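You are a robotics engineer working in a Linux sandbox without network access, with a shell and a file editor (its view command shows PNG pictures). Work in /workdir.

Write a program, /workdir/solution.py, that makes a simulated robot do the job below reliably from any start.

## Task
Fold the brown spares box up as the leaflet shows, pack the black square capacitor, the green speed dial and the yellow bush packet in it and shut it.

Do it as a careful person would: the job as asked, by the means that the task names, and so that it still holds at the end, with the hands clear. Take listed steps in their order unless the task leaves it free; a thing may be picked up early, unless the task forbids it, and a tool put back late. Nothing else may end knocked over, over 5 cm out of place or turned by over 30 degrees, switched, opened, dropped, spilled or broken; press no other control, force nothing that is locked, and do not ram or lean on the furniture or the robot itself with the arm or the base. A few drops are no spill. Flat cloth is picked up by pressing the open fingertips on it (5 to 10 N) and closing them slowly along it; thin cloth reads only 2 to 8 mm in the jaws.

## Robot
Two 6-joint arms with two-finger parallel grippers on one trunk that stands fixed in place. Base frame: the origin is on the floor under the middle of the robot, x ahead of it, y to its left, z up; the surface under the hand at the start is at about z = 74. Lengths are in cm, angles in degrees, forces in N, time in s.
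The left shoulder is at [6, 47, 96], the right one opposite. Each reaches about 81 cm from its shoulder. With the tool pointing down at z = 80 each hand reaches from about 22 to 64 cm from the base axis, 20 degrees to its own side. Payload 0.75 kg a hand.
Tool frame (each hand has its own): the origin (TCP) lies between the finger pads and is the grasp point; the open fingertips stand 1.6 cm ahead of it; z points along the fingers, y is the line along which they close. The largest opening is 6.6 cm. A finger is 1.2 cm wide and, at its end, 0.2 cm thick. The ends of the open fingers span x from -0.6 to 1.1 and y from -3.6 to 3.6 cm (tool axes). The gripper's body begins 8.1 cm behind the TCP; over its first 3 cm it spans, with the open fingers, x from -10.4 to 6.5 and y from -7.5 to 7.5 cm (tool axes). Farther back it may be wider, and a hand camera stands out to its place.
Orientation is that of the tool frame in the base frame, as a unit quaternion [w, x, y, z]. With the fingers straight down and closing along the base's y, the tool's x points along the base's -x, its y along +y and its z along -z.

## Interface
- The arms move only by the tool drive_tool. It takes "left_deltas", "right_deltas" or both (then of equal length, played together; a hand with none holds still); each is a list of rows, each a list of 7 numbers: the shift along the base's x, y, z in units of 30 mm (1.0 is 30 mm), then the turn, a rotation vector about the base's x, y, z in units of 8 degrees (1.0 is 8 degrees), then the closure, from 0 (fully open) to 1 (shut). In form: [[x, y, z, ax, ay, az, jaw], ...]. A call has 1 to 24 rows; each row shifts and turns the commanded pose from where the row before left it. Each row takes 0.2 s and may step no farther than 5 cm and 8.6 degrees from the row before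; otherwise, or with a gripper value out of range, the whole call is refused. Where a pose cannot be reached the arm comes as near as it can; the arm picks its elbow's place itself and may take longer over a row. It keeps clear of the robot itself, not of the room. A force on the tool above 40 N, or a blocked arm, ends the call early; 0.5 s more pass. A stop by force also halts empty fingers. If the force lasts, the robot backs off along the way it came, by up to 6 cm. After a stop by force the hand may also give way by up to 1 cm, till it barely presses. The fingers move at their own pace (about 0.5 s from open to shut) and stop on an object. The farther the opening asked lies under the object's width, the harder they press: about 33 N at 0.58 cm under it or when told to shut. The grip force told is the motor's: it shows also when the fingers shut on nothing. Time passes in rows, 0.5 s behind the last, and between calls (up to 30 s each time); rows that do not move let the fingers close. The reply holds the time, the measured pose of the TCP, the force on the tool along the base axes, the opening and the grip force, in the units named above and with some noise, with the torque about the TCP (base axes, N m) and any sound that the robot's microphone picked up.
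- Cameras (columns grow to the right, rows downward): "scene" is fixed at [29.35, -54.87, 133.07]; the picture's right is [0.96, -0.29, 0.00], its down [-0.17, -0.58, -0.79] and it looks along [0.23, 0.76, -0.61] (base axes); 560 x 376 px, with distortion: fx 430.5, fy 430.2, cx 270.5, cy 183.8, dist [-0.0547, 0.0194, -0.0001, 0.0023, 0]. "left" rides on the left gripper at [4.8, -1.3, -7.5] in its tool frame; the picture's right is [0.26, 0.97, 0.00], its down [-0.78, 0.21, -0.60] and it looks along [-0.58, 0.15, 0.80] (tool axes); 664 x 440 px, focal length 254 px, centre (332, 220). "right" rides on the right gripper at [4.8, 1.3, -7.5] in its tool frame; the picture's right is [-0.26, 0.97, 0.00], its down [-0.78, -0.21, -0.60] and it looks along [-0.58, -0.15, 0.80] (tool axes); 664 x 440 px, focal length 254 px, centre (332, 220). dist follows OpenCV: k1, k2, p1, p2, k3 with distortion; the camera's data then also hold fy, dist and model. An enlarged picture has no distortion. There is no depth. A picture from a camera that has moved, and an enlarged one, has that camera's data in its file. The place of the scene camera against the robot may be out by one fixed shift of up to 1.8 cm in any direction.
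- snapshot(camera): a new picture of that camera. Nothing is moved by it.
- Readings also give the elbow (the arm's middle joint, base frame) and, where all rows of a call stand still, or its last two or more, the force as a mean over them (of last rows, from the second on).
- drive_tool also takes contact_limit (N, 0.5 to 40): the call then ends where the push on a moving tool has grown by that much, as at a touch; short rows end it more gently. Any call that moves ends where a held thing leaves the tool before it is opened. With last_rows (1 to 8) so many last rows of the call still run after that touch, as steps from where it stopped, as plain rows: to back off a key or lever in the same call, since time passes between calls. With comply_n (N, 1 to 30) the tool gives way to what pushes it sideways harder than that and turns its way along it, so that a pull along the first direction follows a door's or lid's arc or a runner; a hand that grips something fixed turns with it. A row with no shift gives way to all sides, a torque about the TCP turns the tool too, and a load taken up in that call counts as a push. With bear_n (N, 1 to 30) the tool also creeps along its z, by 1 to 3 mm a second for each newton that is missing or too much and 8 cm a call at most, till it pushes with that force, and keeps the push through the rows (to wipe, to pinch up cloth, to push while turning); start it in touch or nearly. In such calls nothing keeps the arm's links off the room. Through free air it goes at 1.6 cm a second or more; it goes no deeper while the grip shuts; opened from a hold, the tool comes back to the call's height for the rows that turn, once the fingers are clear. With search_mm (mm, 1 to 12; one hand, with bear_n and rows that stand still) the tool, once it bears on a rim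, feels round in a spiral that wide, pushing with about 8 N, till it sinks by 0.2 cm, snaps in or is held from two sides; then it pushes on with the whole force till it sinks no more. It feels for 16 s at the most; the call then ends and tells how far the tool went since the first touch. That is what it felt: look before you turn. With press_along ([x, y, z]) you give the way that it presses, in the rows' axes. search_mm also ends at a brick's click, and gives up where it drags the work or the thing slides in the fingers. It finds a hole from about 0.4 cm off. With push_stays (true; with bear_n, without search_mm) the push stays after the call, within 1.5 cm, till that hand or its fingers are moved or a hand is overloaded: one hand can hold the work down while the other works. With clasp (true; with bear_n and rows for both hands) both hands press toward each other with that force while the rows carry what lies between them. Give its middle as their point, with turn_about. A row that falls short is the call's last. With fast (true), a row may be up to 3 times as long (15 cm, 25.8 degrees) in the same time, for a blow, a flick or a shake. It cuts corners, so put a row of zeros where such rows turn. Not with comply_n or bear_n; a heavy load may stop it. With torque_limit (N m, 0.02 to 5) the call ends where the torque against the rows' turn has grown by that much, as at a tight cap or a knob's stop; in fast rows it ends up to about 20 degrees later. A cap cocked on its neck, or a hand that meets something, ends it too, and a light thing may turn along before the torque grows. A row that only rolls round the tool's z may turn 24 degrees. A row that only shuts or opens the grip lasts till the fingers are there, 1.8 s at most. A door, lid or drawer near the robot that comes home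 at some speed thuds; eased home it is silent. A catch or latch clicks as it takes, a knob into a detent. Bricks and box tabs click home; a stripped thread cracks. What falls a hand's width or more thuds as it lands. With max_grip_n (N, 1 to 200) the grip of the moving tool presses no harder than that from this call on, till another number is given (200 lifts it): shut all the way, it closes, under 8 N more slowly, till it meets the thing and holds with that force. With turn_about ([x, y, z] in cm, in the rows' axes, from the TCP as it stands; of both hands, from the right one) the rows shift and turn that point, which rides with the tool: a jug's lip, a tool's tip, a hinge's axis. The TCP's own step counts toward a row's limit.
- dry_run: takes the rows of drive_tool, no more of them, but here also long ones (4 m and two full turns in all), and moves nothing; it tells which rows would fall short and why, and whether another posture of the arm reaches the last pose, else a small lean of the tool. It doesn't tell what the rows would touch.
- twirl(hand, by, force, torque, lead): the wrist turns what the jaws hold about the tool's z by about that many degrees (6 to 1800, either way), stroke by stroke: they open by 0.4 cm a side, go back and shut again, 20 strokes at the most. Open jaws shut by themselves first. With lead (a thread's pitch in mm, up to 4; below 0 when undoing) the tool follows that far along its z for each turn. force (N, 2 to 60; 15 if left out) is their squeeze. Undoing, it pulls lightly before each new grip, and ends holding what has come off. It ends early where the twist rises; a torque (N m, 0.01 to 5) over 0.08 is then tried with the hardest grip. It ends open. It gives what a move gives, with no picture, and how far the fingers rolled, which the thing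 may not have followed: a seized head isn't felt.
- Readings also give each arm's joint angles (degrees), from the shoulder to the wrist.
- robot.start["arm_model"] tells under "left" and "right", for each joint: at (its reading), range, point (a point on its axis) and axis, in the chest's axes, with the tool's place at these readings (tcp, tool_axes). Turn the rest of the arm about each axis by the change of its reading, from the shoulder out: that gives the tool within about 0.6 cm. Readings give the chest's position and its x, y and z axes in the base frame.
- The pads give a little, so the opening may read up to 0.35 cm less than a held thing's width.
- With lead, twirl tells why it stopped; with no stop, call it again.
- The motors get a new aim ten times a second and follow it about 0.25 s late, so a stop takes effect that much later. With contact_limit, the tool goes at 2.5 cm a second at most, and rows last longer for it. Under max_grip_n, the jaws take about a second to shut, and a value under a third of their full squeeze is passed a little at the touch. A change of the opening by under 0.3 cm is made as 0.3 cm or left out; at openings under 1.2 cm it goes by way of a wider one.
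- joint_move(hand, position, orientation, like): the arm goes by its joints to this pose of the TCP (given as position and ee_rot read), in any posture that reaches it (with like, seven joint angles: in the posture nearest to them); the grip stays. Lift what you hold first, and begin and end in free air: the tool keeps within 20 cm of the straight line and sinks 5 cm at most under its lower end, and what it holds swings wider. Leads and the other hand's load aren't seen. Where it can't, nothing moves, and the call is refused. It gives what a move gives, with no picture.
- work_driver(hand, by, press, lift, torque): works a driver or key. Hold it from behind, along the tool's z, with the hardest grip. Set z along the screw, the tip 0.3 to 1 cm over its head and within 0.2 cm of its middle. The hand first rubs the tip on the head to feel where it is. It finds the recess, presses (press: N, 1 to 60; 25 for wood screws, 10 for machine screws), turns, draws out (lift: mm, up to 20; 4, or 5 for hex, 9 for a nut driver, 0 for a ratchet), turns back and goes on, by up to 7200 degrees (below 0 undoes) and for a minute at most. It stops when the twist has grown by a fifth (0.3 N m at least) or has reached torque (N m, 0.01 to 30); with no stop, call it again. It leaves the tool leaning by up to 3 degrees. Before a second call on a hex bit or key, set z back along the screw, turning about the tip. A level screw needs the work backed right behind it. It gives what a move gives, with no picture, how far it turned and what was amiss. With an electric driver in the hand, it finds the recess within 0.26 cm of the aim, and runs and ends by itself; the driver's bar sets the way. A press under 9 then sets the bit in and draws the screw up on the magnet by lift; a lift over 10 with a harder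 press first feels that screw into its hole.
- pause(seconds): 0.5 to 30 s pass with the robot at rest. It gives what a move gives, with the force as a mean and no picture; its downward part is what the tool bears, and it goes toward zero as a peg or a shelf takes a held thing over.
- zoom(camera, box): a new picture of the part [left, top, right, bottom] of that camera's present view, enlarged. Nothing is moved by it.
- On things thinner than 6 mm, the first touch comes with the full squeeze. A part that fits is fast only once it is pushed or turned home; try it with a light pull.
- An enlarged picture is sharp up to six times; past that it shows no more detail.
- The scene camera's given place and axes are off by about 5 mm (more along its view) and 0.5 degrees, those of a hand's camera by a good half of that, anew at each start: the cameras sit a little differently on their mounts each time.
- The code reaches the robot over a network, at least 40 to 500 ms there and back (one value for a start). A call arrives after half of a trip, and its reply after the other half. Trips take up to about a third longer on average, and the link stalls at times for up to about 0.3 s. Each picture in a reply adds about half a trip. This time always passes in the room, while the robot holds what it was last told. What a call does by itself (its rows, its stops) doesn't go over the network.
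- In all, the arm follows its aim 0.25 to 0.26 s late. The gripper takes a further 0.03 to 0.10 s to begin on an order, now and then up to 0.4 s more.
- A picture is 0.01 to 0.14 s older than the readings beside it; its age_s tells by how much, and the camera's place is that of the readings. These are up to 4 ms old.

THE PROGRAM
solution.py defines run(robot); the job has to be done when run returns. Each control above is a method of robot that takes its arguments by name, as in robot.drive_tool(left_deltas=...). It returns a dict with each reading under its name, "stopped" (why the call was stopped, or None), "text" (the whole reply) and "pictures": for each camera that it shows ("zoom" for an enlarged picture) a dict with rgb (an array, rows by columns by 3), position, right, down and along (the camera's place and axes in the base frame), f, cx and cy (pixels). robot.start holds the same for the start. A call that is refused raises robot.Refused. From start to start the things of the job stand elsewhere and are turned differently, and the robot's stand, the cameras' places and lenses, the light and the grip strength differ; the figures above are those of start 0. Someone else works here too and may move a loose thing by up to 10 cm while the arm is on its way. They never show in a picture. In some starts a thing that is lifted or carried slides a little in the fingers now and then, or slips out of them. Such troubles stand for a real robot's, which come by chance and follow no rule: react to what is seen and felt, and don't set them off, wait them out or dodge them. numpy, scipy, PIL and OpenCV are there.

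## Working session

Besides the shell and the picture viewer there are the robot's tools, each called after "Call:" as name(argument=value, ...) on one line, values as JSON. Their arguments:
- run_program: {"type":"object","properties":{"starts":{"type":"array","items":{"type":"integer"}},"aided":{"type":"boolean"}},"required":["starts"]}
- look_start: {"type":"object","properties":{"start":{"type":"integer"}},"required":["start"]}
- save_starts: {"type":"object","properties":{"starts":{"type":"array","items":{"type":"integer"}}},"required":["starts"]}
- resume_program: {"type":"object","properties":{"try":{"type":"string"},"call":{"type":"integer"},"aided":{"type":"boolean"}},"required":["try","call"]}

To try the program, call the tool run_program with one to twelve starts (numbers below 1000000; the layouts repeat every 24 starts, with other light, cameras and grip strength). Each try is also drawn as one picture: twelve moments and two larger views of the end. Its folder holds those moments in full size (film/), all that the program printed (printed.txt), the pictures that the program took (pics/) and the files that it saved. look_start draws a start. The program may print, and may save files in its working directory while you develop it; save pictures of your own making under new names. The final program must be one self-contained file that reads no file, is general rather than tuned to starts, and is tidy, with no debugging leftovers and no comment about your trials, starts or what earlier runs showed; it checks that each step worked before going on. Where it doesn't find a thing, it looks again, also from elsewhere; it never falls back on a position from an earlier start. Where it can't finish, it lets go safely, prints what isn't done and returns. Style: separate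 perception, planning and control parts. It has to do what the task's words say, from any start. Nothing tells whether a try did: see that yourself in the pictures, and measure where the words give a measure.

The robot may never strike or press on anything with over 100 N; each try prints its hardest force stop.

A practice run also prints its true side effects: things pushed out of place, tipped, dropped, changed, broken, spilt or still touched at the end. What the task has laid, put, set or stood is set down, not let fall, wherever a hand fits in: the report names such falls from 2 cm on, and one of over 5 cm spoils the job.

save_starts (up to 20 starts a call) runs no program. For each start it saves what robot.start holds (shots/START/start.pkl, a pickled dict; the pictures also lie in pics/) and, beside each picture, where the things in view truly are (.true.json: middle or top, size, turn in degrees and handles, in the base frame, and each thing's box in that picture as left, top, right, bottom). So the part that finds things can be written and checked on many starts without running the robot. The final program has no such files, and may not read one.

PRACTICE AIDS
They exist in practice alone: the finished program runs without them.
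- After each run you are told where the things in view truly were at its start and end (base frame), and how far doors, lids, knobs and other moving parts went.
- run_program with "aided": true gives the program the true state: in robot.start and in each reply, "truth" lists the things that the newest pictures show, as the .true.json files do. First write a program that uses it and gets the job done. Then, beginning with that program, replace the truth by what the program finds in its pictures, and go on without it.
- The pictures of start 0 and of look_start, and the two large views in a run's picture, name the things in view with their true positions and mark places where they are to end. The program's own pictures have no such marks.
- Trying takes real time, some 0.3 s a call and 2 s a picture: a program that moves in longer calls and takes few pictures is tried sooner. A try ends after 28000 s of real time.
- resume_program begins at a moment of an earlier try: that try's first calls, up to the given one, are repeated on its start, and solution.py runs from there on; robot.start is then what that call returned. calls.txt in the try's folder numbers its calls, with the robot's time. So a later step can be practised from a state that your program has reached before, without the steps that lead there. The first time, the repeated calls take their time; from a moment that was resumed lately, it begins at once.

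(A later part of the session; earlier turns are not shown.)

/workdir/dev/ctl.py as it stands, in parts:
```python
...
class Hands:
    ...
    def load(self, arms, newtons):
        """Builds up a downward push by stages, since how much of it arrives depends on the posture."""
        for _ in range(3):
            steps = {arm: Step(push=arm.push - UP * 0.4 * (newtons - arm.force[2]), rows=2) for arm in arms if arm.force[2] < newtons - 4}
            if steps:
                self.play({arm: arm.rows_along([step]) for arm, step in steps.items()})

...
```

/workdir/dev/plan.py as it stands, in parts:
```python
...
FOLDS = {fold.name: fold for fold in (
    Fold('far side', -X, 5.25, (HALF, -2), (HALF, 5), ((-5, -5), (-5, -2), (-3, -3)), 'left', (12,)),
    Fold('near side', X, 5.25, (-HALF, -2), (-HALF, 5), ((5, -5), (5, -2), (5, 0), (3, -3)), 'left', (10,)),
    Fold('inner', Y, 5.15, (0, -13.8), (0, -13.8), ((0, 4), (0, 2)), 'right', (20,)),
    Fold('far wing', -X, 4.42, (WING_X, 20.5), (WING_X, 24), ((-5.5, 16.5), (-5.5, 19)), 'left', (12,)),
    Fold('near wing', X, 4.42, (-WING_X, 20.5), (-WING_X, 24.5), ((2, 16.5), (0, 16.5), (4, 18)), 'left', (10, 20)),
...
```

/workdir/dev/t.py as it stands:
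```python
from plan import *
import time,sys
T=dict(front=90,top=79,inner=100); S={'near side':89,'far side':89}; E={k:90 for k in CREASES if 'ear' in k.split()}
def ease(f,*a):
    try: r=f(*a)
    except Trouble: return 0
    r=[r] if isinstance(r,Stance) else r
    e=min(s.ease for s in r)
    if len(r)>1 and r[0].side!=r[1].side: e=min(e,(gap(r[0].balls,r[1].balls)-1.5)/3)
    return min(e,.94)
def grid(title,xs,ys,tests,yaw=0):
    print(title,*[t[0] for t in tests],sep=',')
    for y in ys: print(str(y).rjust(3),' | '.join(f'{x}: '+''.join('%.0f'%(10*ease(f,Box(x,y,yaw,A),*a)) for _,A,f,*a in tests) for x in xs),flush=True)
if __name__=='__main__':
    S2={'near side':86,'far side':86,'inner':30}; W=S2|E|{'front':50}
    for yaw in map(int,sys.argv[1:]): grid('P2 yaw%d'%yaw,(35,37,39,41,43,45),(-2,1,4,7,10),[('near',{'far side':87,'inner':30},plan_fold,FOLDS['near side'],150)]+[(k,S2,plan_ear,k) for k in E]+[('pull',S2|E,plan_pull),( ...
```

```bash
cd /workdir/runs/087_start110; awk '/STEP 2/{f=1} f{print} /STEP 3/{exit}' more.txt | cut -c1-150
```

```text
STEP 2
> fold inner
travel r tilt23 az128 x[-0.9 -0.4  0.1] f-1 e1.3 l tilt15 az-48 x[-0.6  0.7 -0.3] f0 e1.3
  113 192.2 r[ -0.4 -20.7  9.7] F[1 0 2.] w6.6 l[-0.3 4.4 9 ] F[1 0 2.] w0.0  
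G 192s c115 q0.95/102 (34.9,11.3,6) fbe=-11(+5) 
  116 194.3 l[-0.2 4  2.3] F[ 0 -0 2.] w0.0  
  117 195.2 l[-0.2 4  1.2] F[ 1 -0 2.] w0.0  
  118 196.9 l[-0.2 4  0.4] F[-0 0 2.] w0.0 b3 
  119 198.5 l[-0.2 4  0.2] F[-1 1 7.] w0.0 b3 
  120 200.2 l[-0.2 4  0.2] F[-0 0 5.] w0.0 b3 
  121 201.3 l[-0.2 4  0.2] F[ 2 -2 6.] w0.0  
  122 202.4 l[-0.2 4  0.2] F[ 1 -2 17.] w0.0  
  123 203.5 l[-0.2 4  0.2] F[ 1 -2 18.] w0.0  
  124 205.4 l[-0.2 4  0.2] F[-4 11 29.] w0.0 b23 
G 205s c125 q0.91/53 (34.9,11.3,6) fbe=-11(+5) 
  126 207.2 r[ -0.2 -20.3  1.8] F[1 1 1.] w6.6  box=(35.2,11.1,6)
  127 208.1 r[ -0.2 -20.3  0.7] F[1 0 2.] w6.6  
  128 209.8 r[ -0.2 -20.3 -0.2] F[ 1 -1 6.] w6.6 b3 box=(35.3,11.1,6)
  129 211.5 r[ -0.2 -20.3 -0.2] F[ 1 -1 6.] w6.6 b3 
  130 212.7 r[ -0.5 -19.8 -0.3] F[-5 -4 3.] w6.6 b2 
  131 214.0 r[ -0.3 -19.8 -0.5] F[ -9 -11  7.] w6.6 b2 
  132 215.5 r[ -0.3 -19.8 -0.5] F[ -9 -14  5.] w6.6 b2 box=(35.3,11.0,6)
  133 217.0 r[ -0.2 -19.8 -0.2] F[ -9 -14 -6.] w6.6 b12 
  134 218.5 r[ -0.9 -17.1  0.8] F[-1 -1 -3.] w6.6 b12 
  135 220.2 r[ -1.2 -21.9  1.6] F[ 4 4 -2.] w6.6  
  136 221.7 r[ -1 -21.8 10 ] F[-0 0 -3.] w6.6  
travel r tilt44 az125 x[-0.9 -0.4  0.1] f0 e4.0
  137 223.4 r[ 5.4 -29.6 17.6] F[-5 -1 -0.] w6.6  
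travel r tilt31 az67 x[-0.8 -0.4 -0.4] f0 e2.3
  139 225.8 r[ -8.1 -25.4 19.5] F[3 2 0.] w6.6  
G 226s c140 q0.96/133 (35.0,11.1,6) inner=-0 fbe=-11(+5) 
travel r tilt23 az128 x[-0.9 -0.4  0.1] f-1 e1.3
  141 228.2 r[ -0.5 -20.4  8.8] F[-4 -3 -1.] w6.6  
  142 229.6 r[ -0.1 -20.2  1.9] F[0 1 1.] w6.6  box=(35.3,10.9,6)
  143 230.5 r[ -0.2 -20.1  0.8] F[0 1 1.] w6.6  
  144 232.2 r[ -0.2 -20.2 -0.2] F[ 1 -0 4.] w6.6 b3 
  145 233.9 r[ -0.2 -20.2 -0.2] F[-0 -0 7.] w6.6 b3 
  146 235.2 r[ -0.5 -19.6 -0.3] F[-5 -3 1.] w6.6 b2 
  147 236.5 r[ -0.4 -19.6 -0.6] F[ -7 -11  7.] w6.6 b2 
  148 238.0 r[ -0.4 -19.6 -0.5] F[ -7 -14  6.] w6.6 b2 
  149 239.4 r[ -0.3 -19.6 -0.3] F[ -9 -14 -7.] w6.6 b12 
  150 240.9 r[ 0.1 -19.2  0.3] F[ -6 -15 -1.] w6.6 b12 front=1 top=1 inner=1 box=(35.4,10.9,6)
  151 242.6 r[ 0.3 -19.1  0.8] F[ -4 -15  0.] w6.6 b12 top=3 inner=3 box=(35.4,11.0,6)
  152 244.1 r[ 0.4 -19  1.1] F[ -2 -14 -1.] w6.6 b12 front=0 top=6 inner=6 box=(35.4,11.0,7)
  153 245.6 r[ 0.5 -18.9  1.4] F[ -3 -18 -1.] w6.6 b12 top=7 inner=8 box=(35.5,11.1,7)
  154 247.1 r[ 0.5 -18.8  1.7] F[ -1 -18  0.] w6.6 b12 top=9 inner=10
  155 248.6 r[ -3 -14.2  2.8] F[ 1 0 -3.] w6.6 b12 top=0 inner=0
  156 250.2 r[ -3.3 -18.8  3.4] F[ 4 4 -2.] w6.6  
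  157 251.5 r[ -3.2 -18.7  9.9] F[-0 1 -3.] w6.6  box=(35.5,11.0,7)
travel r tilt44 az125 x[-0.9 -0.4  0.1] f0 e4.0
  158 253.4 r[ 5.3 -29.7 17.3] F[-3 -1 -1.] w6.6  
travel r tilt31 az67 x[-0.8 -0.4 -0.4] f0 e2.3
  160 255.8 r[ -8.4 -25.3 19.7] F[ 3 2 -0.] w6.6  
G 256s c161 q0.96/138 (35.2,11.1,7) inner=-0 fbe=-11(+4) 
travel r tilt23 az128 x[-0.9 -0.4  0.1] f-1 e1.3
  162 258.4 r[ -1 -20.1  8.7] F[-5 -3 0.] w6.6  
  163 259.8 r[ -0 -20.5  1.7] F[1 0 2.] w6.6  
  164 260.7 r[ -0 -20.5  0.8] F[0 2 2.] w6.6  
  165 261.6 r[ -0.3 -20.6  0.5] F[-5 -4 1.] w6.6  
  166 262.5 r[ 0.1 -20.2  0.8] F[-5 -3 2.] w6.6  
  167 264.2 r[ 0.1 -20.2 -0 ] F[-2 -2 1.] w6.6 b3 box=(35.5,10.9,7)
  168 265.9 r[ 0.1 -20.2 -0.2] F[-4 -5 7.] w6.6 b3 
  169 267.6 r[ 0.1 -20.2 -0.2] F[-5 -4 4.] w6.6 b3 
  170 268.9 r[ -0 -19.7 -0.5] F[-5 -5 2.] w6.6 b2 
  171 270.1 r[ 0.1 -19.7 -0.6] F[-10 -11  7.] w6.6 b2 
  172 271.6 r[ 0.3 -19.7 -0.3] F[-12 -14 -6.] w6.6 b12 
  173 273.1 r[ 0.5 -19.3  0.2] F[ -4 -11 -2.] w6.6 b12 front=1
  174 274.6 r[ -0.4 -15.5  1.8] F[-5 -4 2.] w6.6 b12 front=0
  175 276.3 r[ -0.5 -19.2  2.3] F[ 5 4 -2.] w6.6  
  176 277.8 r[ -0.4 -19.2  9.9] F[-0 0 -2.] w6.6  
travel r tilt44 az126 x[-0.9 -0.5  0.1] f0 e3.5
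  177 279.7 r[ 5.5 -29.6 17.6] F[ 6 1 -2.] w6.6  
travel r tilt31 az68 x[-0.8 -0.4 -0.4] f0 e2.4
  179 282.2 r[ -8.3 -25.8 19.9] F[ 4 2 -0.] w6.6  box=(35.5,10.8,7)
G 282s c180 q0.96/134 (35.2,10.9,7) inner=-0 fbe=-11(+4) 
travel r tilt23 az128 x[-0.9 -0.4  0.1] f-1 e1.3
  181 284.6 r[ -1.2 -20  8.7] F[-3 -3 1.] w6.6  
  182 286.9 l[-0.4 3.9 8.5] F[ 0 -1 -2.] w0.0  
travel l tilt30 az-117 x[-1.   0.2  0.1] f0 e3.8 r tilt21 az81 x[-0.9 -0.4 -0.2] f0 e2.2
  183 289.6 l[ 2.7 16.3 29.2] F[ 0 -0 -2.] w6.5 r[-8.9 -6.1 28.7] F[ 1 1 -3.] w6.6  
L 292s c187 q0.98/222 (35.2,10.9,7) inner=-0(+5) 
> fold inner
travel r tilt23 az129 x[-0.9 -0.4  0.1] f-1 e1.2 l tilt15 az-48 x[-0.6  0.7 -0.3] f0 e1.4
  188 294.7 r[ -0.1 -20.8  9.5] F[1 0 2.] w6.6 l[-0.6 4.2 8.8] F[ 0 -0 2.] w0.0  
G 295s c190 q0.94/93 (35.2,10.9,7) inner=-0(+5) 
  191 296.8 l[-0.1 4.3 2.3] F[ 2 -1 1.] w0.0  
  192 297.7 l[-0  4.3 1.3] F[ 0 -0 1.] w0.0  
  193 298.8 l[-0.3 4.3 0.8] F[-2 2 2.] w0.0  
  194 299.7 l[-0 4 1.] F[-2 3 1.] w0.0  
  195 301.4 l[-0.1 4.1 0.2] F[-1 1 3.] w0.0 b3 
  196 303.1 l[0 4 0.2] F[-3 3 4.] w0.0 b3 
  197 304.2 l[0 4 0.2] F[-1 0 10.] w0.0  
  198 305.3 l[0 4 0.2] F[-2 1 17.] w0.0  
  199 306.4 l[0 4 0.2] F[-1 2 19.] w0.0  
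  200 308.2 l[0.1 3.9 0.2] F[-5 13 26.] w0.0 b23 box=(35.6,10.7,7)
G 308s c201 q0.91/52 (35.3,10.8,7) inner=-0(+5) 
  202 310.0 r[ -0.4 -20.2  2 ] F[1 2 1.] w6.6  
  203 310.9 r[ -0.4 -20.2  0.9] F[ 1 -1 1.] w6.6  
  204 311.8 r[ -0.5 -20.4  0.4] F[-5 -2 0.] w6.6  box=(35.6,10.6,7)
  205 312.7 r[ -0 -20.1  0.8] F[-4 -3 1.] w6.6  
  206 314.4 r[ -0.1 -20.2 -0.1] F[-4 -2 2.] w6.6 b3 
  207 316.1 r[ -0 -20.2 -0.1] F[-5 -4 6.] w6.6 b3 
  208 317.4 r[ -0.1 -19.5 -0.3] F[-5 -3 1.] w6.6 b2 
  209 318.7 r[ 0.2 -19.5 -0.6] F[-7 -9 5.] w6.6 b2 box=(35.6,10.5,7)
  210 320.1 r[ 0.2 -19.5 -0.6] F[ -5 -12  5.] w6.6 b2 box=(35.7,10.5,7)
  211 321.6 r[ 0.1 -19.5 -0.5] F[ -5 -12 -6.] w6.6 b12 
  212 323.1 r[ 0.2 -19.3  0.1] F[ -6 -16 -1.] w6.6 b12 front=2
  213 324.6 r[ 0.3 -19.3  0.3] F[ -3 -14 -3.] w6.6 b12 front=3 box=(35.7,10.6,7)
  214 326.1 r[ 0.4 -19.3  0.7] F[ -3 -17 -1.] w6.6 b12 top=2 inner=1 box=(35.8,10.6,7)
  215 327.6 r[ 0.5 -19.2  0.9] F[ -2 -16 -2.] w6.6 b12 top=3 inner=3 box=(35.8,10.6,8)
  216 329.1 r[ 0.6 -18.5  2 ] F[ 2 -13  0.] w6.6 b12 front=0 top=16 inner=15
  217 330.6 r[ -0.7 -13.2  3.8] F[-5 -9 1.] w6.6 b12 front=35 top=27 inner=7 fs=81 ffe=-18
  218 332.2 r[ -0.8 -17.2  3.6] F[ 6 5 -2.] w6.6  front=19 top=18 inner=5 fs=80 ffe=-15
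  219 333.5 r[ -0.7 -17.2 10 ] F[ 1 -1 -3.] w6.6  front=13 top=15 inner=4 ffe=-12
travel r tilt44 az126 x[-0.9 -0.5  0.1] f0 e3.5
  220 335.4 r[ 5.6 -29.6 17.6] F[ 7 2 -2.] w6.6  
travel r tilt31 az68 x[-0.8 -0.4 -0.4] f0 e2.4
  222 337.8 r[ -8.5 -25.5 19.9] F[3 1 0.] w6.6  
G 338s c223 q0.92/121 (35.5,10.7,8) front=13(-13) top=15(-15) inner=4(+35) fs=80(+6) MISS
  224 340.6 l[0 3.9 8.3] F[ 1 0 -3.] w0.0  box=(35.9,10.4,8)
travel l tilt30 az-117 x[-1.   0.2  0.2] f0 e3.8 r tilt20 az81 x[-0.9 -0.4 -0.2] f0 e2.2
  225 343.3 l[ 2.8 16.5 29.2] F[ 1 -0 -2.] w6.6 r[-9 -6.3 28.7] F[-4 -5 -2.] w6.6  
L 346s c229 q0.90/247 (35.6,10.5,8) front=13(-13) top=15(-15) inner=4(+20) MISS
STEP 3
```

```bash
cd /workdir/dev; cat s20.py; cat s21.py; cat S
```

```text
import glob,re,sys
for f in sorted(glob.glob(f'/workdir/runs/{sys.argv[1]}/more.txt')):
    L=open(f).read().split('\n'); i=0; cur=None
    for l in L:
        if l.startswith('>'):
            if l.startswith('> fold') and re.search(sys.argv[2],l): cur=[f[14:25],l[7:]]; ang=[]; boxes=[]; tr=None; prys=0; name=''.join(w[0] for w in l[7:].split() if not w[0].isdigit()); name=name if len(name)>1 else l.split()[2]
            elif cur and l.startswith(('> carry','> drag')): cur.append('moved')
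        if cur is None: continue
        if l.startswith('travel') and re.search(r'f-?1 e\S+ [lr] tilt',l) and tr is None and 'e4.0' not in l: tr=l[7:]; boxes=[]
        m=re.search(r'box=\(([^)]*)\)',l)
        if m: boxes.append(m[1].split(',')[2])
        if l.startswith('G ') and ' '+name+'=' in l: ang.append(re.search(' '+name+r'=(\S+)',l)[1])
        if l.startswith('L ') and tr:
            m=re.search(' '+name+r'=(\S+)',l); print(*cur,re.sub(r' +',' ',tr),'yaw',boxes[:1],boxes[-1:],'peeks',ang,'->',m and m[1]); cur=None
import glob,re,sys,collections,numpy as np
AX={'far side':(0,1),'near side':(0,-1),'inner':(1,-1),'far wing':(0,1),'near wing':(0,-1),'flap':(1,1)}
out=collections.defaultdict(list)
for f in sorted(glob.glob(f'/workdir/runs/{sys.argv[1]}/more.txt')):
    name=None; st={}; rows=[]; n=0
    for l in open(f):
        m=re.match(r'> fold ([a-z ]+?)( \d|$)',l.strip())
        if m: name=m[1]; sh=''.join(w[0] for w in name.split()) if ' ' in name else name
        if not name: continue
        m=re.match(r'\s+\d+ \S+ [lr]\[(.*?)\] F\[(.*?)\] w\S+ (b\d+)?(.*)',l)
        prev=dict(st)
        if m:
            for k,v in re.findall(r'(\w+)=(-?\d+)',m[4]): st[k]=int(v)
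            if m[3] in('b2','b12'):
                if not rows: a0=prev.get(sh,0)
                rows.append((m[3],np.array(m[1].split(),float),np.array(m[2].split(),float),st.get(sh,0))); continue
        if rows:
            ax,s=AX[name]; pre=[r for r in rows if r[0]=='b2']; up=[r for r in rows if r[0]=='b12']
            if up and pre: out[name].append(f"a{a0} n{len(pre)} P{s*pre[-1][2][ax]:.0f} lat{pre[-1][2][1-ax]:.0f}>{up[0][2][1-ax]:.0f} max{max(r[3] for r in up)}")
            rows=[]
for k,v in out.items(): print(k,' | '.join(v))
#!/bin/bash
# S run [width]: only look lines / stops of one run
cd /workdir; for d in runs/$1*; do echo "## $d"; grep -v '^G\|^PRINT.*stopped in' $d/log.txt | sed -e 's/the force on the tool passed its limit at//; s/(the readings are.*//' | cut -c1-${2:-150} | sed -z 's/\(> [^\n]*\)\n/\1 /g'; grep -A40 Traceback $d/printed.txt | tail -5; done
```

```bash
cd /workdir/runs; for d in 08[4567]_start*; do echo -n "$d: "; awk '/STEP 2/{f=1} /STEP 3/{exit} f&&/^G/&&/inner/{g=$0} f&&/^L/{print}' $d/more.txt | sed 's/.*) \(front\|top\|inner\)/\1/' | tr '\n' '|' | cut -c1-110 | tr '\n' ' '; awk '/STEP 2/{f=1} /STEP 3/{exit} f&&/b12/{if(!p)n++;p=1;next}{p=0} END{print " pries",n}' $d/more.txt; done
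```

```text
084_start24: inner=24 ffe=-13(-6) |  pries 1
084_start25: inner=25(-3) |  pries 1
084_start26: L 268s c158 q0.98/250 (34.6,9.6,3) |inner=23(-8) |  pries 1
084_start31: inner=34(-4) |  pries 1
085_start48: inner=21 |  pries 1
085_start51: inner=24(-6) |  pries 1
085_start52: inner=22 ffe=-13(+7) |  pries 1
085_start53: inner=28(-4) |  pries 1
085_start54: inner=34 |  pries 1
085_start56: inner=21(-3) ffe=-13(+22) MISS|  pries 1
085_start59: inner=24 |  pries 1
085_start60: inner=28(+5) |  pries 1
085_start61: inner=23 |  pries 1
085_start62: inner=7(+15) ffe=-11(+23) MISS|  pries 1
085_start63: inner=18 ffe=-12(-6) |  pries 1
085_start66: inner=19 |  pries 1
086_start73: inner=29(-4) ffe=-13(+4) |  pries 1
086_start78: inner=23 |  pries 1
086_start80: inner=22(-4) |  pries 1
086_start82: inner=32(-5) ffe=-14(-10) |  pries 1
086_start86: inner=17(+17) MISS|  pries 2
086_start88: inner=22(-7) |  pries 1
086_start89: inner=21 ffe=-13(-5) |  pries 1
086_start91: inner=24(-3) |  pries 1
086_start92: inner=25 |  pries 1
086_start93: inner=24 fbe=-12(+6) |  pries 1
086_start94: inner=23 ffe=-13(+7) |  pries 1
086_start95: inner=28(-3) ffe=-13(-5) |  pries 1
087_start100: inner=22(-4) |  pries 1
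087_start101: inner=25 |  pries 1
087_start103: inner=29(-3) |  pries 1
087_start104: inner=21 |  pries 1
087_start105: L 277s c170 q0.98/263 (36.2,9.3,10) ffe=-17(+4) |inner=41(-3) ffe=-17(+4) |  pries 1
087_start108: inner=26(-5) ffe=-15(+6) |  pries 1
087_start110: inner=-0(+5) |inner=4(+20) MISS|  pries 4
087_start116: inner=21 |  pries 1
087_start96: inner=25(-7) |  pries 1
087_start97: inner=29(-5) |  pries 1
087_start98: inner=46(-4) |  pries 1
087_start99: inner=-0 ffe=-12(+5) fbe=-12(+4) |inner=27 ffe=-12(+6) |  pries 1
```

```bash
cd /workdir/runs; for d in 085_start62 086_start86 087_start101 087_start104 087_start99 087_start98; do echo "## $d"; awk '/STEP 2/{f=1} /STEP 3/{exit} f&&(/ b2 /||/b12/||/^travel r.*f-?1 .* l tilt/||/^PRINT/){print}' $d/more.txt | cut -c1-110 | sed 's/ w6.6//; s/^ *[0-9]* [0-9.]* //'; done
```

```text
## 085_start62
travel r tilt23 az127 x[-0.9 -0.4  0.1] f-1 e1.5 l tilt15 az-49 x[-0.6  0.7 -0.3] f0 e1.4
r[ -0.6 -19.3 -0.4] F[-5 -3 1.] b2 
r[ -0.4 -19.1 -0.8] F[-6 -9 6.] b2 box=(35.1,10.5,4)
r[ -0.4 -19.1 -0.7] F[ -7 -14  6.] b2 
r[ -0.4 -19.1 -0.6] F[ -7 -14 -7.] b12 front=1
r[ -0.2 -19  -0.1] F[ -4 -16 -1.] b12 front=3 box=(35.1,10.6,5)
r[ -0 -18.9  0.3] F[ -3 -15 -3.] b12 top=2 inner=2 box=(35.2,10.6,5)
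r[ 0 -18.9  0.4] F[ -2 -15 -3.] b12 top=3 inner=3 box=(35.2,10.7,5)
r[ 0.1 -18.7  0.9] F[ -3 -16  0.] b12 front=0 top=9 inner=9
r[ 0.1 -16.4  2.9] F[ 2 -6 0.] b12 front=5 top=26 inner=21 box=(35.3,10.7,6)
## 086_start86
travel r tilt23 az128 x[-0.9 -0.4  0.1] f-1 e1.1 l tilt15 az-49 x[-0.6  0.7 -0.3] f0 e1.4
r[ 0.2 -19.9 -0.1] F[-4 -5 6.] b2 
r[ 0.2 -19.4 -0.4] F[-5 -6 2.] b2 
r[ 0.3 -19.2 -0.7] F[-7 -9 5.] b2 
r[ 0.3 -19.2 -0.7] F[ -7 -15  5.] b2 box=(35.4,10.4,5)
r[ 0.3 -19.2 -0.7] F[ -1 -12 -4.] b12 box=(35.4,10.3,5)
r[ 0.3 -19.2 -0.4] F[ -3 -15 -6.] b12 front=2
r[ 0.3 -19.3 -0.1] F[ -3 -15 -7.] b12 top=1
r[ 0.4 -19.2  0.4] F[ -1 -18 -2.] b12 front=3 top=3 inner=2
r[ -0.2 -16.6  2.2] F[ 2 -4 -2.] b12 front=14 top=16 inner=14 ffe=-13 box=(35.5,10.5,6)
r[ -0.3 -20.2 -0.1] F[-5 -6 6.] b2 
r[ -0.8 -19.2 -0.2] F[-5 -6 2.] b2 
r[ -0.6 -19.2 -0.3] F[-11 -11  8.] b2 
r[ -0.6 -19.2 -0.3] F[-11 -14  5.] b2 box=(35.5,10.2,6)
r[ 0.1 -18.6  0.4] F[-5 -7 -1.] b12 front=2 top=11 inner=6 box=(35.6,10.3,7)
r[ 0.1 -18.2  1.1] F[ -6 -13  3.] b12 front=0 top=18 inner=12
r[ 0.2 -17.9  1.5] F[ -5 -14  4.] b12 top=20 inner=15
r[ 0.3 -17.6  1.9] F[ -4 -15  4.] b12 top=23 inner=18
r[ 0.3 -16.9  2.6] F[ -1 -11  6.] b12 top=24 inner=29
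r[ -0.4 -14  3.7] F[ -5 -10  3.] b12 front=13 top=41 inner=38 ffe=-13
## 087_start101
travel r tilt23 az57 x[ 0.9 -0.3  0.1] f1 e1.0 l tilt15 az-48 x[-0.6  0.7 -0.3] f0 e1.4
r[ 0.1 -19.7  0 ] F[-4 -5 4.] b2 
r[ 0.2 -19.5  0 ] F[ -6 -10  7.] b2 
r[ 0.2 -19.5  0 ] F[-4 -9 5.] b2 
r[ 0.2 -19.4  0 ] F[ -4 -14  5.] b2 
r[ 0.2 -19.4  0.1] F[ 1 -9 -4.] b12 
r[ 0.3 -19.4  0.5] F[ -2 -17 -3.] b12 front=2
r[ 0.4 -19.3  1 ] F[ -3 -16 -2.] b12 top=3 inner=2 box=(34.8,10.5,-1)
r[ 0.6 -19  1.8] F[ -2 -18  1.] b12 front=0 top=9 inner=10 box=(34.8,10.6,-1)
r[ 0.6 -18.2  3.4] F[ -2 -18  7.] b12 top=14 inner=25 box=(34.8,10.6,0)
r[ -1.6 -14.6  5.1] F[-2 -3 0.] b12 top=-1
## 087_start104
travel r tilt23 az118 x[-1.  -0.2  0.1] f-1 e1.3 l tilt15 az-45 x[-0.7  0.7 -0.3] f0 e1.5
r[ 0.2 -19.5 -0.1] F[-4 -4 2.] b2 
r[ 0.2 -19.4 -0.1] F[ -6 -12  9.] b2 
r[ 0.3 -19.4  0.2] F[ -6 -13  1.] b12 front=2
r[ 0.7 -19.2  0.7] F[ -6 -16  0.] b12 front=3 top=2 inner=2 box=(36.7,11.0,-3)
r[ 0.7 -19.2  0.9] F[ -3 -14 -0.] b12 top=3 inner=3
r[ 0.8 -19.2  1.2] F[ -3 -16 -0.] b12 top=4 inner=4 box=(36.8,11.0,-3)
r[ 0.8 -19  1.5] F[ -2 -16  1.] b12 front=0 top=9 inner=9
r[ 0.9 -18.5  2.4] F[ -4 -20  3.] b12 top=14 inner=15
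r[ 0.8 -16.8  4.4] F[ 3 -9 5.] b12 top=12 inner=47 box=(36.8,11.1,-3)
## 087_start99
travel r tilt23 az125 x[-0.9 -0.4  0.1] f-1 e0.8 l tilt15 az-49 x[-0.6  0.7 -0.3] f0 e1.5
PRINT 225.7 While trying to fold the inner: stopped in row 5 (left hand): the force on the tool passed its lim
travel r tilt23 az125 x[-0.9 -0.4  0.1] f-1 e0.8 l tilt15 az-49 x[-0.6  0.7 -0.3] f0 e1.5
r[ -0.2 -19.6  0.1] F[-5 -6 3.] b2 
r[ -0.2 -19.5  0.1] F[ -8 -11  8.] b2 
r[ -0.2 -19.5  0.1] F[ -3 -11  8.] b2 
r[ -0.2 -19.5  0.2] F[ -5 -15  4.] b2 
r[ -0.2 -19.5  0.2] F[ 1 -12 -3.] b12 
r[ -0.1 -19.5  0.8] F[ -5 -17 -2.] b12 front=2 top=1 inner=1
r[ 0.2 -19.2  1.5] F[ -2 -15 -1.] b12 front=0 top=7 inner=7 box=(35.4,9.5,4)
r[ 0.3 -19  2.1] F[ -1 -15  0.] b12 top=10 inner=11 box=(35.5,9.5,4)
r[ 0.3 -18.7  2.7] F[ -2 -17  3.] b12 top=14 inner=15
r[ 0.3 -16.2  5 ] F[ 3 -6 3.] b12 top=11 inner=58
## 087_start98
travel r tilt31 az150 x[-0.8 -0.5  0.3] f-1 e0.9 l tilt15 az-49 x[-0.6  0.7 -0.3] f0 e1.5
r[ -0.3 -19.5  0.1] F[-6 -5 2.] b2 
r[ -0.2 -19.5  0 ] F[-12 -12  9.] b2 
r[ 0 -19.4  0.4] F[ -9 -12  1.] b12 front=2 box=(35.9,9.6,9)
r[ 0.2 -19.3  0.7] F[ -8 -15 -0.] b12 top=2 inner=1 box=(36.0,9.6,9)
r[ 0.4 -19.3  1.1] F[ -5 -15 -0.] b12 top=3 inner=3
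r[ 0.4 -19.2  1.3] F[ -4 -16 -1.] b12 top=4 inner=4 box=(36.0,9.7,9)
r[ 0.4 -19.1  1.5] F[ -1 -16 -1.] b12 front=0 top=7 inner=8
r[ 0.4 -18.9  2.1] F[ -3 -18  1.] b12 top=11 inner=11
r[ 0.4 -18  3.5] F[ -1 -16  6.] b12 top=14 inner=27 box=(36.0,9.7,10)
r[ 0.3 -15.7  5 ] F[ 7 -7 9.] b12 top=8 inner=66
```

```bash
cd /workdir/runs/087_start110; ls; ls film; cat ../../dev/x.py; ls views | head -30 | tr '\n' ' '
```

```text
calls.txt
ck
film
film.png
log.txt
more.txt
pics
printed.txt
solution.py
views
00_0s.png
01_54s.png
02_95s.png
03_135s.png
04_210s.png
05_306s.png
06_441s.png
07_550s.png
08_670s.png
09_764s.png
10_880s.png
11_969s.png
import pickle,cv2,numpy as np,sys
ims=[]
for c in sys.argv[2:]:
    d=pickle.load(open(f'/workdir/runs/{sys.argv[1]}/views/{int(c):04d}.pkl','rb'))
    ims+=[cv2.imdecode(v['png'],1)[...,::-1] for v in d['views']]
while len(ims)%2: ims.append(ims[0]*0)
cv2.imwrite('m.png',np.vstack([np.hstack(ims[i:i+2]) for i in range(0,len(ims),2)]))
0021.pkl 0025.pkl 0042.pkl 0046.pkl 0055.pkl 0075.pkl 0097.pkl 0111.pkl 0115.pkl 0125.pkl 0140.pkl 0161.pkl 0180.pkl 0186.pkl 0190.pkl 0201.pkl 0223.pkl 0228.pkl 0232.pkl 0247.pkl 0252.pkl 0263.pkl 0285.pkl 0297.pkl 0301.pkl 0316.pkl 0320.pkl 0328.pkl 0348.pkl 0352.pkl 
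```

View /workdir/runs/087_start110/film/04_210s.png

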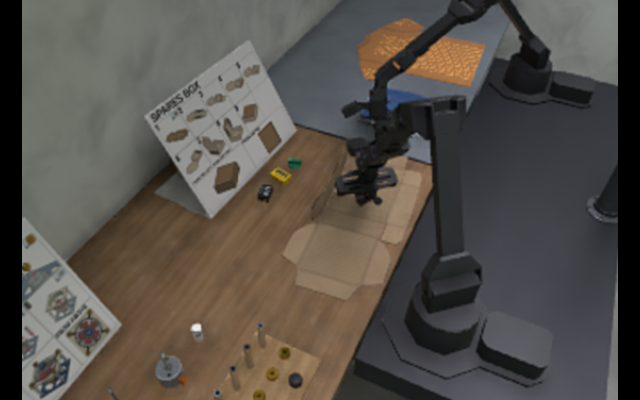

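```bash
cd /workdir/dev; python x.py 087_start110 115 125
```

```text
(no output)
```

View /workdir/dev/m.png

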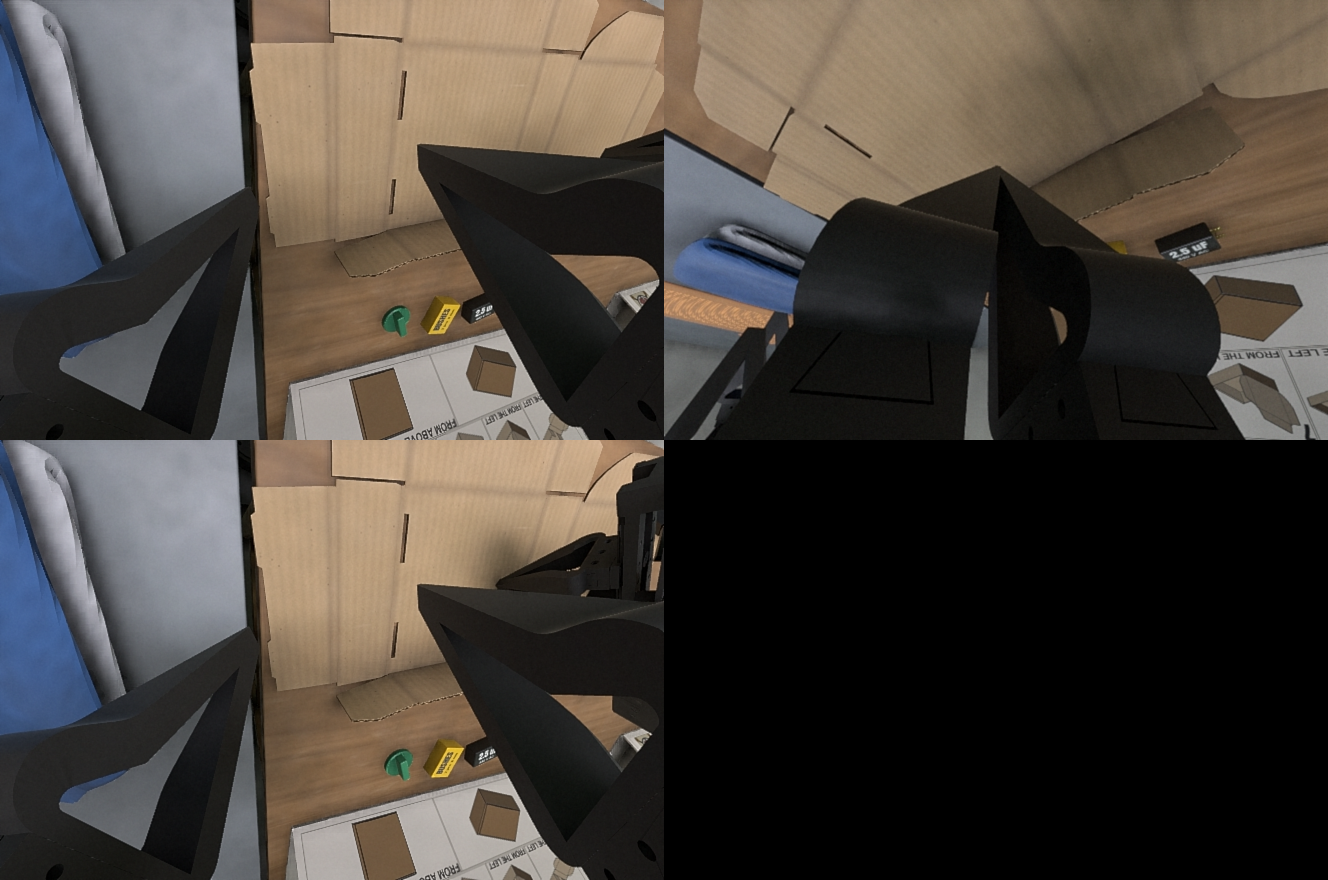

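```bash
cd /workdir/dev; cat t7.py; cat t9.py; cat t10.py; ls ../shots | tr '\n' ' '
```

```text
from t import *
A=T|S|E; W={'far wing':96}; W2=W|{'near wing':96}; F=W2|{'flap':68}
if sys.argv[1]=='a':
    for yaw in (-4,1): grid('yaw%d'%yaw,(38.5,40,41.5),(-6.5,-5.5,-4),[('fw',A,plan_fold,FOLDS['far wing'],170),('nw',A|W,plan_fold,FOLDS['near wing'],170),('flap',A|W2,plan_fold,FOLDS['flap'],128),('ear',A|F,plan_ear,'near back ear'),('lift',A|F,plan_lift),('shut',A|F|{'back':22},plan_shut),('press',A|F|{'back':88,'lid':86,'flap':94},plan_lid_press)],yaw)
else:
    S2={'near side':86,'far side':86,'inner':30,'far front ear':-15}; W=S2|E|{'front':50}
    for yaw in (-3,1): grid('P2 yaw%d'%yaw,(40.5,41.3,42.2),(7.6,9.2),[('near',{'far side':87,'inner':30},plan_fold,FOLDS['near side'],150)]+[(k,S2,plan_ear,k) for k in E]+[('pull',S2|E,plan_pull),('nudge n',W,plan_nudge,'near side',93),('f',W,plan_nudge,'far side',93),('roll',W,plan_roll)],yaw)
    t=time.time(); print(plan_spot(Box(42,9,-2,S2|{'far front ear':-26}),(41.3,8.4,-3),plan_ear,'far front ear'),time.time()-t)
    grid('far',(32,34.5,37),(7,12),[('far',{},plan_fold,FOLDS['far side'],152),('inner',{'far side':88},plan_fold,FOLDS['inner'],60)])
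from t import *
S2={'near side':86,'far side':86,'inner':30}; W=S2|E|{'front':50}
for yaw in map(int,sys.argv[1:]): grid('yaw%d'%yaw,(39,40,41,42,43),(6,7.5,9,10.5),[('near',{'far side':87,'inner':30},plan_fold,FOLDS['near side'],150)]+[(k,S2,plan_ear,k) for k in E]+[('pull',S2|E,plan_pull),('nudge n',W,plan_nudge,'near side',93),('f',W,plan_nudge,'far side',93),('roll',W,plan_roll)],yaw)
from t import *
from dbg import desc
A=T|S|E
if sys.argv[1]=='a':
  for a in ((34.5,9.5,0),(33,11,5),(36,7,-6)):
    ang={'far side':87,'inner':30}; g=Box(41.7,8.6,-3,ang); print(a,'drag',ease(plan_drag,Box(*a,ang),g))
  for ang in ({'far side':87,'inner':30,'near side':87},{'far side':87,'inner':30,'near side':87}|E,{'far side':87,'inner':20,'near side':87,'front':50}|E):
    for a in ((41,5.5,0),(44,9,5),(39,9,-3),(42,12,2)): print(len(ang),a,ease(plan_drag,Box(*a,ang),Box(41.7,8.6,-3,ang)),end='; ')
    print()
  for a in ((41.7,8.6,-3),(43,10,3),(40.5,7,-7)): print(a,desc(plan_carry(Box(*a,A),Box(35,-3,0,A))),[ease(plan_look,Box(*a,A),*f) for f in (((-2,4),40),((0,0),43),((0,12),43))])
  print([ease(plan_look,Box(35,-3,0,A),*f) for f in (((-2,4),40),((0,0),43),((0,12),43))])
else:
  box=Box(35,-3,0,A)
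  for y in (-21,-17,-13,-8):
    o=[]
    for x in (52,60,68):
      s=''
      for it,yaw in ((0,0),(0,60),(1,120),(2,90),(2,30)):
        item=replace(ITEMS[it],place=vec(x,y,74),yaw=yaw)
        try: t,p=plan_pack(box,item,[]); s+=t.side[0]+'%.0f '%(10*min(t.ease,.9))
        except Trouble: s+='-- '
      o.append(f'{x}: {s}')
    print(y,*o,flush=True)
0 1 10 11 12 13 14 15 16 17 18 19 2 20 21 22 23 3 4 5 6 7 8 9 
```

```bash
cd /workdir/dev; cat > s24.py <<'E'
import pickle,cv2,numpy as np
tiles=[]
for s in range(24):
    d=pickle.load(open(f'/workdir/shots/{s}/start.pkl','rb')); out=None
    xs=np.arange(80,15,-0.4); ys=np.arange(30,-40,-0.4); G=np.stack(np.meshgrid(xs,ys,[74.],indexing='ij'),-1)[:,:,0]
    for cam in ('scene','right'):
        p=d['pictures'][cam]; A=np.c_[p['right'],p['down'],p['along']]; L=(G-p['position'])@A
        u=L[...,:2]/L[...,2:]; px=np.float32(u*p['f']+(p['cx'],p['cy']))
        im=cv2.remap(p['rgb'],px,None,cv2.INTER_LINEAR)
        if cam=='scene': out=im
    for y in (0,-10,-20): 
        c=int((30-y)/0.4); out[::6,c]=(255,0,0)
    cv2.putText(out,str(s),(2,12),0,0.45,(255,255,0),1); tiles.append(out)
cv2.imwrite('m.png',np.vstack([np.hstack(tiles[i:i+8]) for i in range(0,24,8)])[...,::-1])
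E
python s24.py
```

```text
(no output)
```

View /workdir/dev/m.png

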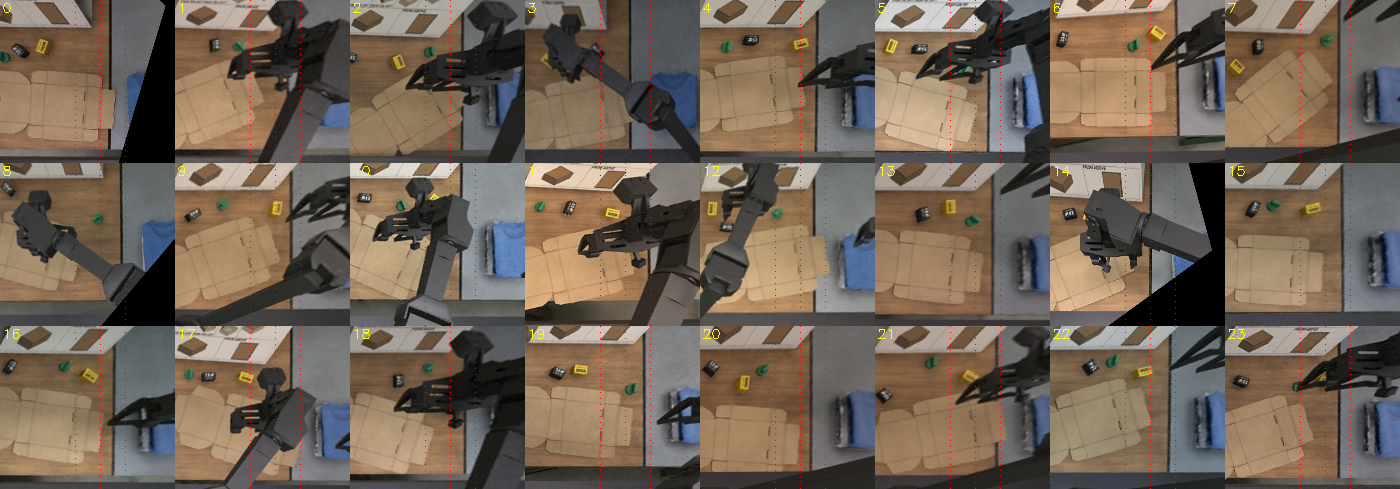

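```bash
cd /workdir/dev; cat t.py; cat > t12.py <<'E'
from t import *
for yaw in (-6,0,7): grid('yaw%d'%yaw,(33,34.5,36,38),(11,13,15,17),[('far',{},plan_fold,FOLDS['far side'],152),('inner',{'far side':88},plan_fold,FOLDS['inner'],60)],yaw)
ang={'far side':87,'inner':30}; g=Box(41.3,8.4,-3,ang)
for a in ((34.5,13,0),(33,15,5),(36,16,8),(35,12,-6)): print(a,'drag',ease(plan_drag,Box(*a,ang),g))
E
time python t12.py
```

```text
from plan import *
import time,sys
T=dict(front=90,top=79,inner=100); S={'near side':89,'far side':89}; E={k:90 for k in CREASES if 'ear' in k.split()}
def ease(f,*a):
    try: r=f(*a)
    except Trouble: return 0
    r=[r] if isinstance(r,Stance) else r
    e=min(s.ease for s in r)
    if len(r)>1 and r[0].side!=r[1].side: e=min(e,(gap(r[0].balls,r[1].balls)-1.5)/3)
    return min(e,.94)
def grid(title,xs,ys,tests,yaw=0):
    print(title,*[t[0] for t in tests],sep=',')
    for y in ys: print(str(y).rjust(3),' | '.join(f'{x}: '+''.join('%.0f'%(10*ease(f,Box(x,y,yaw,A),*a)) for _,A,f,*a in tests) for x in xs),flush=True)
if __name__=='__main__':
    S2={'near side':86,'far side':86,'inner':30}; W=S2|E|{'front':50}
    for yaw in map(int,sys.argv[1:]): grid('P2 yaw%d'%yaw,(35,37,39,41,43,45),(-2,1,4,7,10),[('near',{'far side':87,'inner':30},plan_fold,FOLDS['near side'],150)]+[(k,S2,plan_ear,k) for k in E]+[('pull',S2|E,plan_pull),('nudge n',W,plan_nudge,'near side',93),('f',W,plan_nudge,'far side',93),('roll',W,plan_roll)],yaw)
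yaw-6,far,inner
 11 33: 99 | 34.5: 99 | 36: 99 | 38: 99
 13 33: 99 | 34.5: 99 | 36: 99 | 38: 99
 15 33: 99 | 34.5: 99 | 36: 99 | 38: 99
 17 33: 99 | 34.5: 99 | 36: 99 | 38: 99
yaw0,far,inner
 11 33: 99 | 34.5: 99 | 36: 99 | 38: 99
 13 33: 99 | 34.5: 99 | 36: 99 | 38: 99
 15 33: 99 | 34.5: 99 | 36: 99 | 38: 99
 17 33: 99 | 34.5: 99 | 36: 99 | 38: 99
yaw7,far,inner
 11 33: 99 | 34.5: 99 | 36: 99 | 38: 99
 13 33: 99 | 34.5: 99 | 36: 99 | 38: 99
 15 33: 99 | 34.5: 99 | 36: 99 | 38: 99
 17 33: 99 | 34.5: 99 | 36: 99 | 38: 99
(34.5, 13, 0) drag 0.94
(33, 15, 5) drag 0.94
(36, 16, 8) drag 0.94
(35, 12, -6) drag 0.94
real	0m18.719s
user	0m18.888s
sys	0m0.024s
```

```bash
cd /workdir/runs; for d in 087_start98 087_start99 ; do echo "## $d"; grep -B7 -m1 '^TXT.*stopped' $d/more.txt | cut -c1-170; done; for d in 087_*; do echo "$d $(grep -c '^>' $d/log.txt) $(grep -c MISS $d/log.txt) $(tail -1 $d/log.txt) :" $(grep '^>' $d/log.txt | awk '{print $2 ($3~/^(far|near)$/? substr($3,1,1) substr($4,1,1) ($5=="ear"?"e":""):"")}' | uniq -c | awk '$1>1 && $2!="pack"{printf "%s×%s ",$2,$1} $2=="pack"&&$1>3{printf "pack×%s ",$1} $2=="nudge"{printf "nudge "}') ; done
```

```text
## 087_start98
  285 511.5 r[-0.2 -2.1 1.1] F[-4 -5 2.] w0.0 l[-0.2 18.9 0.9] F[-1 0 1.] w0.0  
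  286 512.5 l[ 0.1 19  1.1] F[-1 1 -2.] w0.0  
  287 514.3 r[-0.1 -1.9 0.2] F[-5 -7 6.] w0.0 l[ 0.5 18.8 1.2] F[-1 1 1.] w0.0 b3 box=(42.3,8.5,0)
  288 516.1 r[-0.1 -1.9 0.2] F[-4 -6 4.] w0.0 b3 box=(42.3,8.6,0)
  289 517.3 r[-0 -1.8 0.1] F[-4 -7 8.] w0.0 l[ 0.5 18.8 1.1] F[-2 1 2.] w0.0  box=(42.3,8.7,0)
  290 518.5 r[-0 -1.8 0.1] F[ 0 0 13.] w0.0 l[ 0.3 19.1 0.7] F[ 1 -1 1.] w0.0  
  291 519.7 l[-0.2 19.2 0.3] F[ 0 -0 1.] w0.0  
TXT 521.2 ['stopped in row 4 (left hand): the force on the tool passed its limit at 47 N (the readings are from after the stop); the commanded pose is now the measured on
## 087_start99
  118 215.2 l[-0  4.2 2.2] F[ 1 -1 1.] w0.0  
  119 216.2 l[-0  4.2 1.2] F[ 1 -1 1.] w0.0  
  120 218.1 l[-0.1 4.3 0.5] F[-1 1 6.] w0.0 b3 box=(35.2,9.8,3)
  121 219.9 l[-0.1 4.3 0.5] F[-1 1 6.] w0.0 b3 
  122 221.3 l[-0.1 4.3 0.5] F[ 1 -2 9.] w0.0  
  123 222.5 l[-0.1 4.3 0.5] F[ 0 -1 19.] w0.0  
  124 223.9 l[-0.1 4.3 0.5] F[ 2 -1 20.] w0.0  
TXT 225.7 ['stopped in row 5 (left hand): the force on the tool passed its limit at 47 N (the readings are from after the stop); the commanded pose is now the measured on
087_start100 28 0 END 1447.3 : pack×4
087_start101 24 0 END 1464.5 :
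087_start103 28 27 END 1707.6 : drag×2 press_lid×2
087_start104 33 0 END 1905.5 : nudgefs×2 fold×4
087_start105 29 0 END 1674.9 : drag×3
087_start108 28 12 END 1696.1 : fold_earfbe×2
087_start110 17 36 FAIL step 4 969.0 could not fold the far front ear : fold×2 fold_earffe×2
087_start116 25 13 END 1726.0 :
087_start96 26 8 END 1645.6 :
087_start97 32 14 END 1735.7 : nudgefs×2 pack×8
087_start98 31 12 END 1738.3 : drag×4
087_start99 28 0 END 1742.2 : fold×2 pack×4
```

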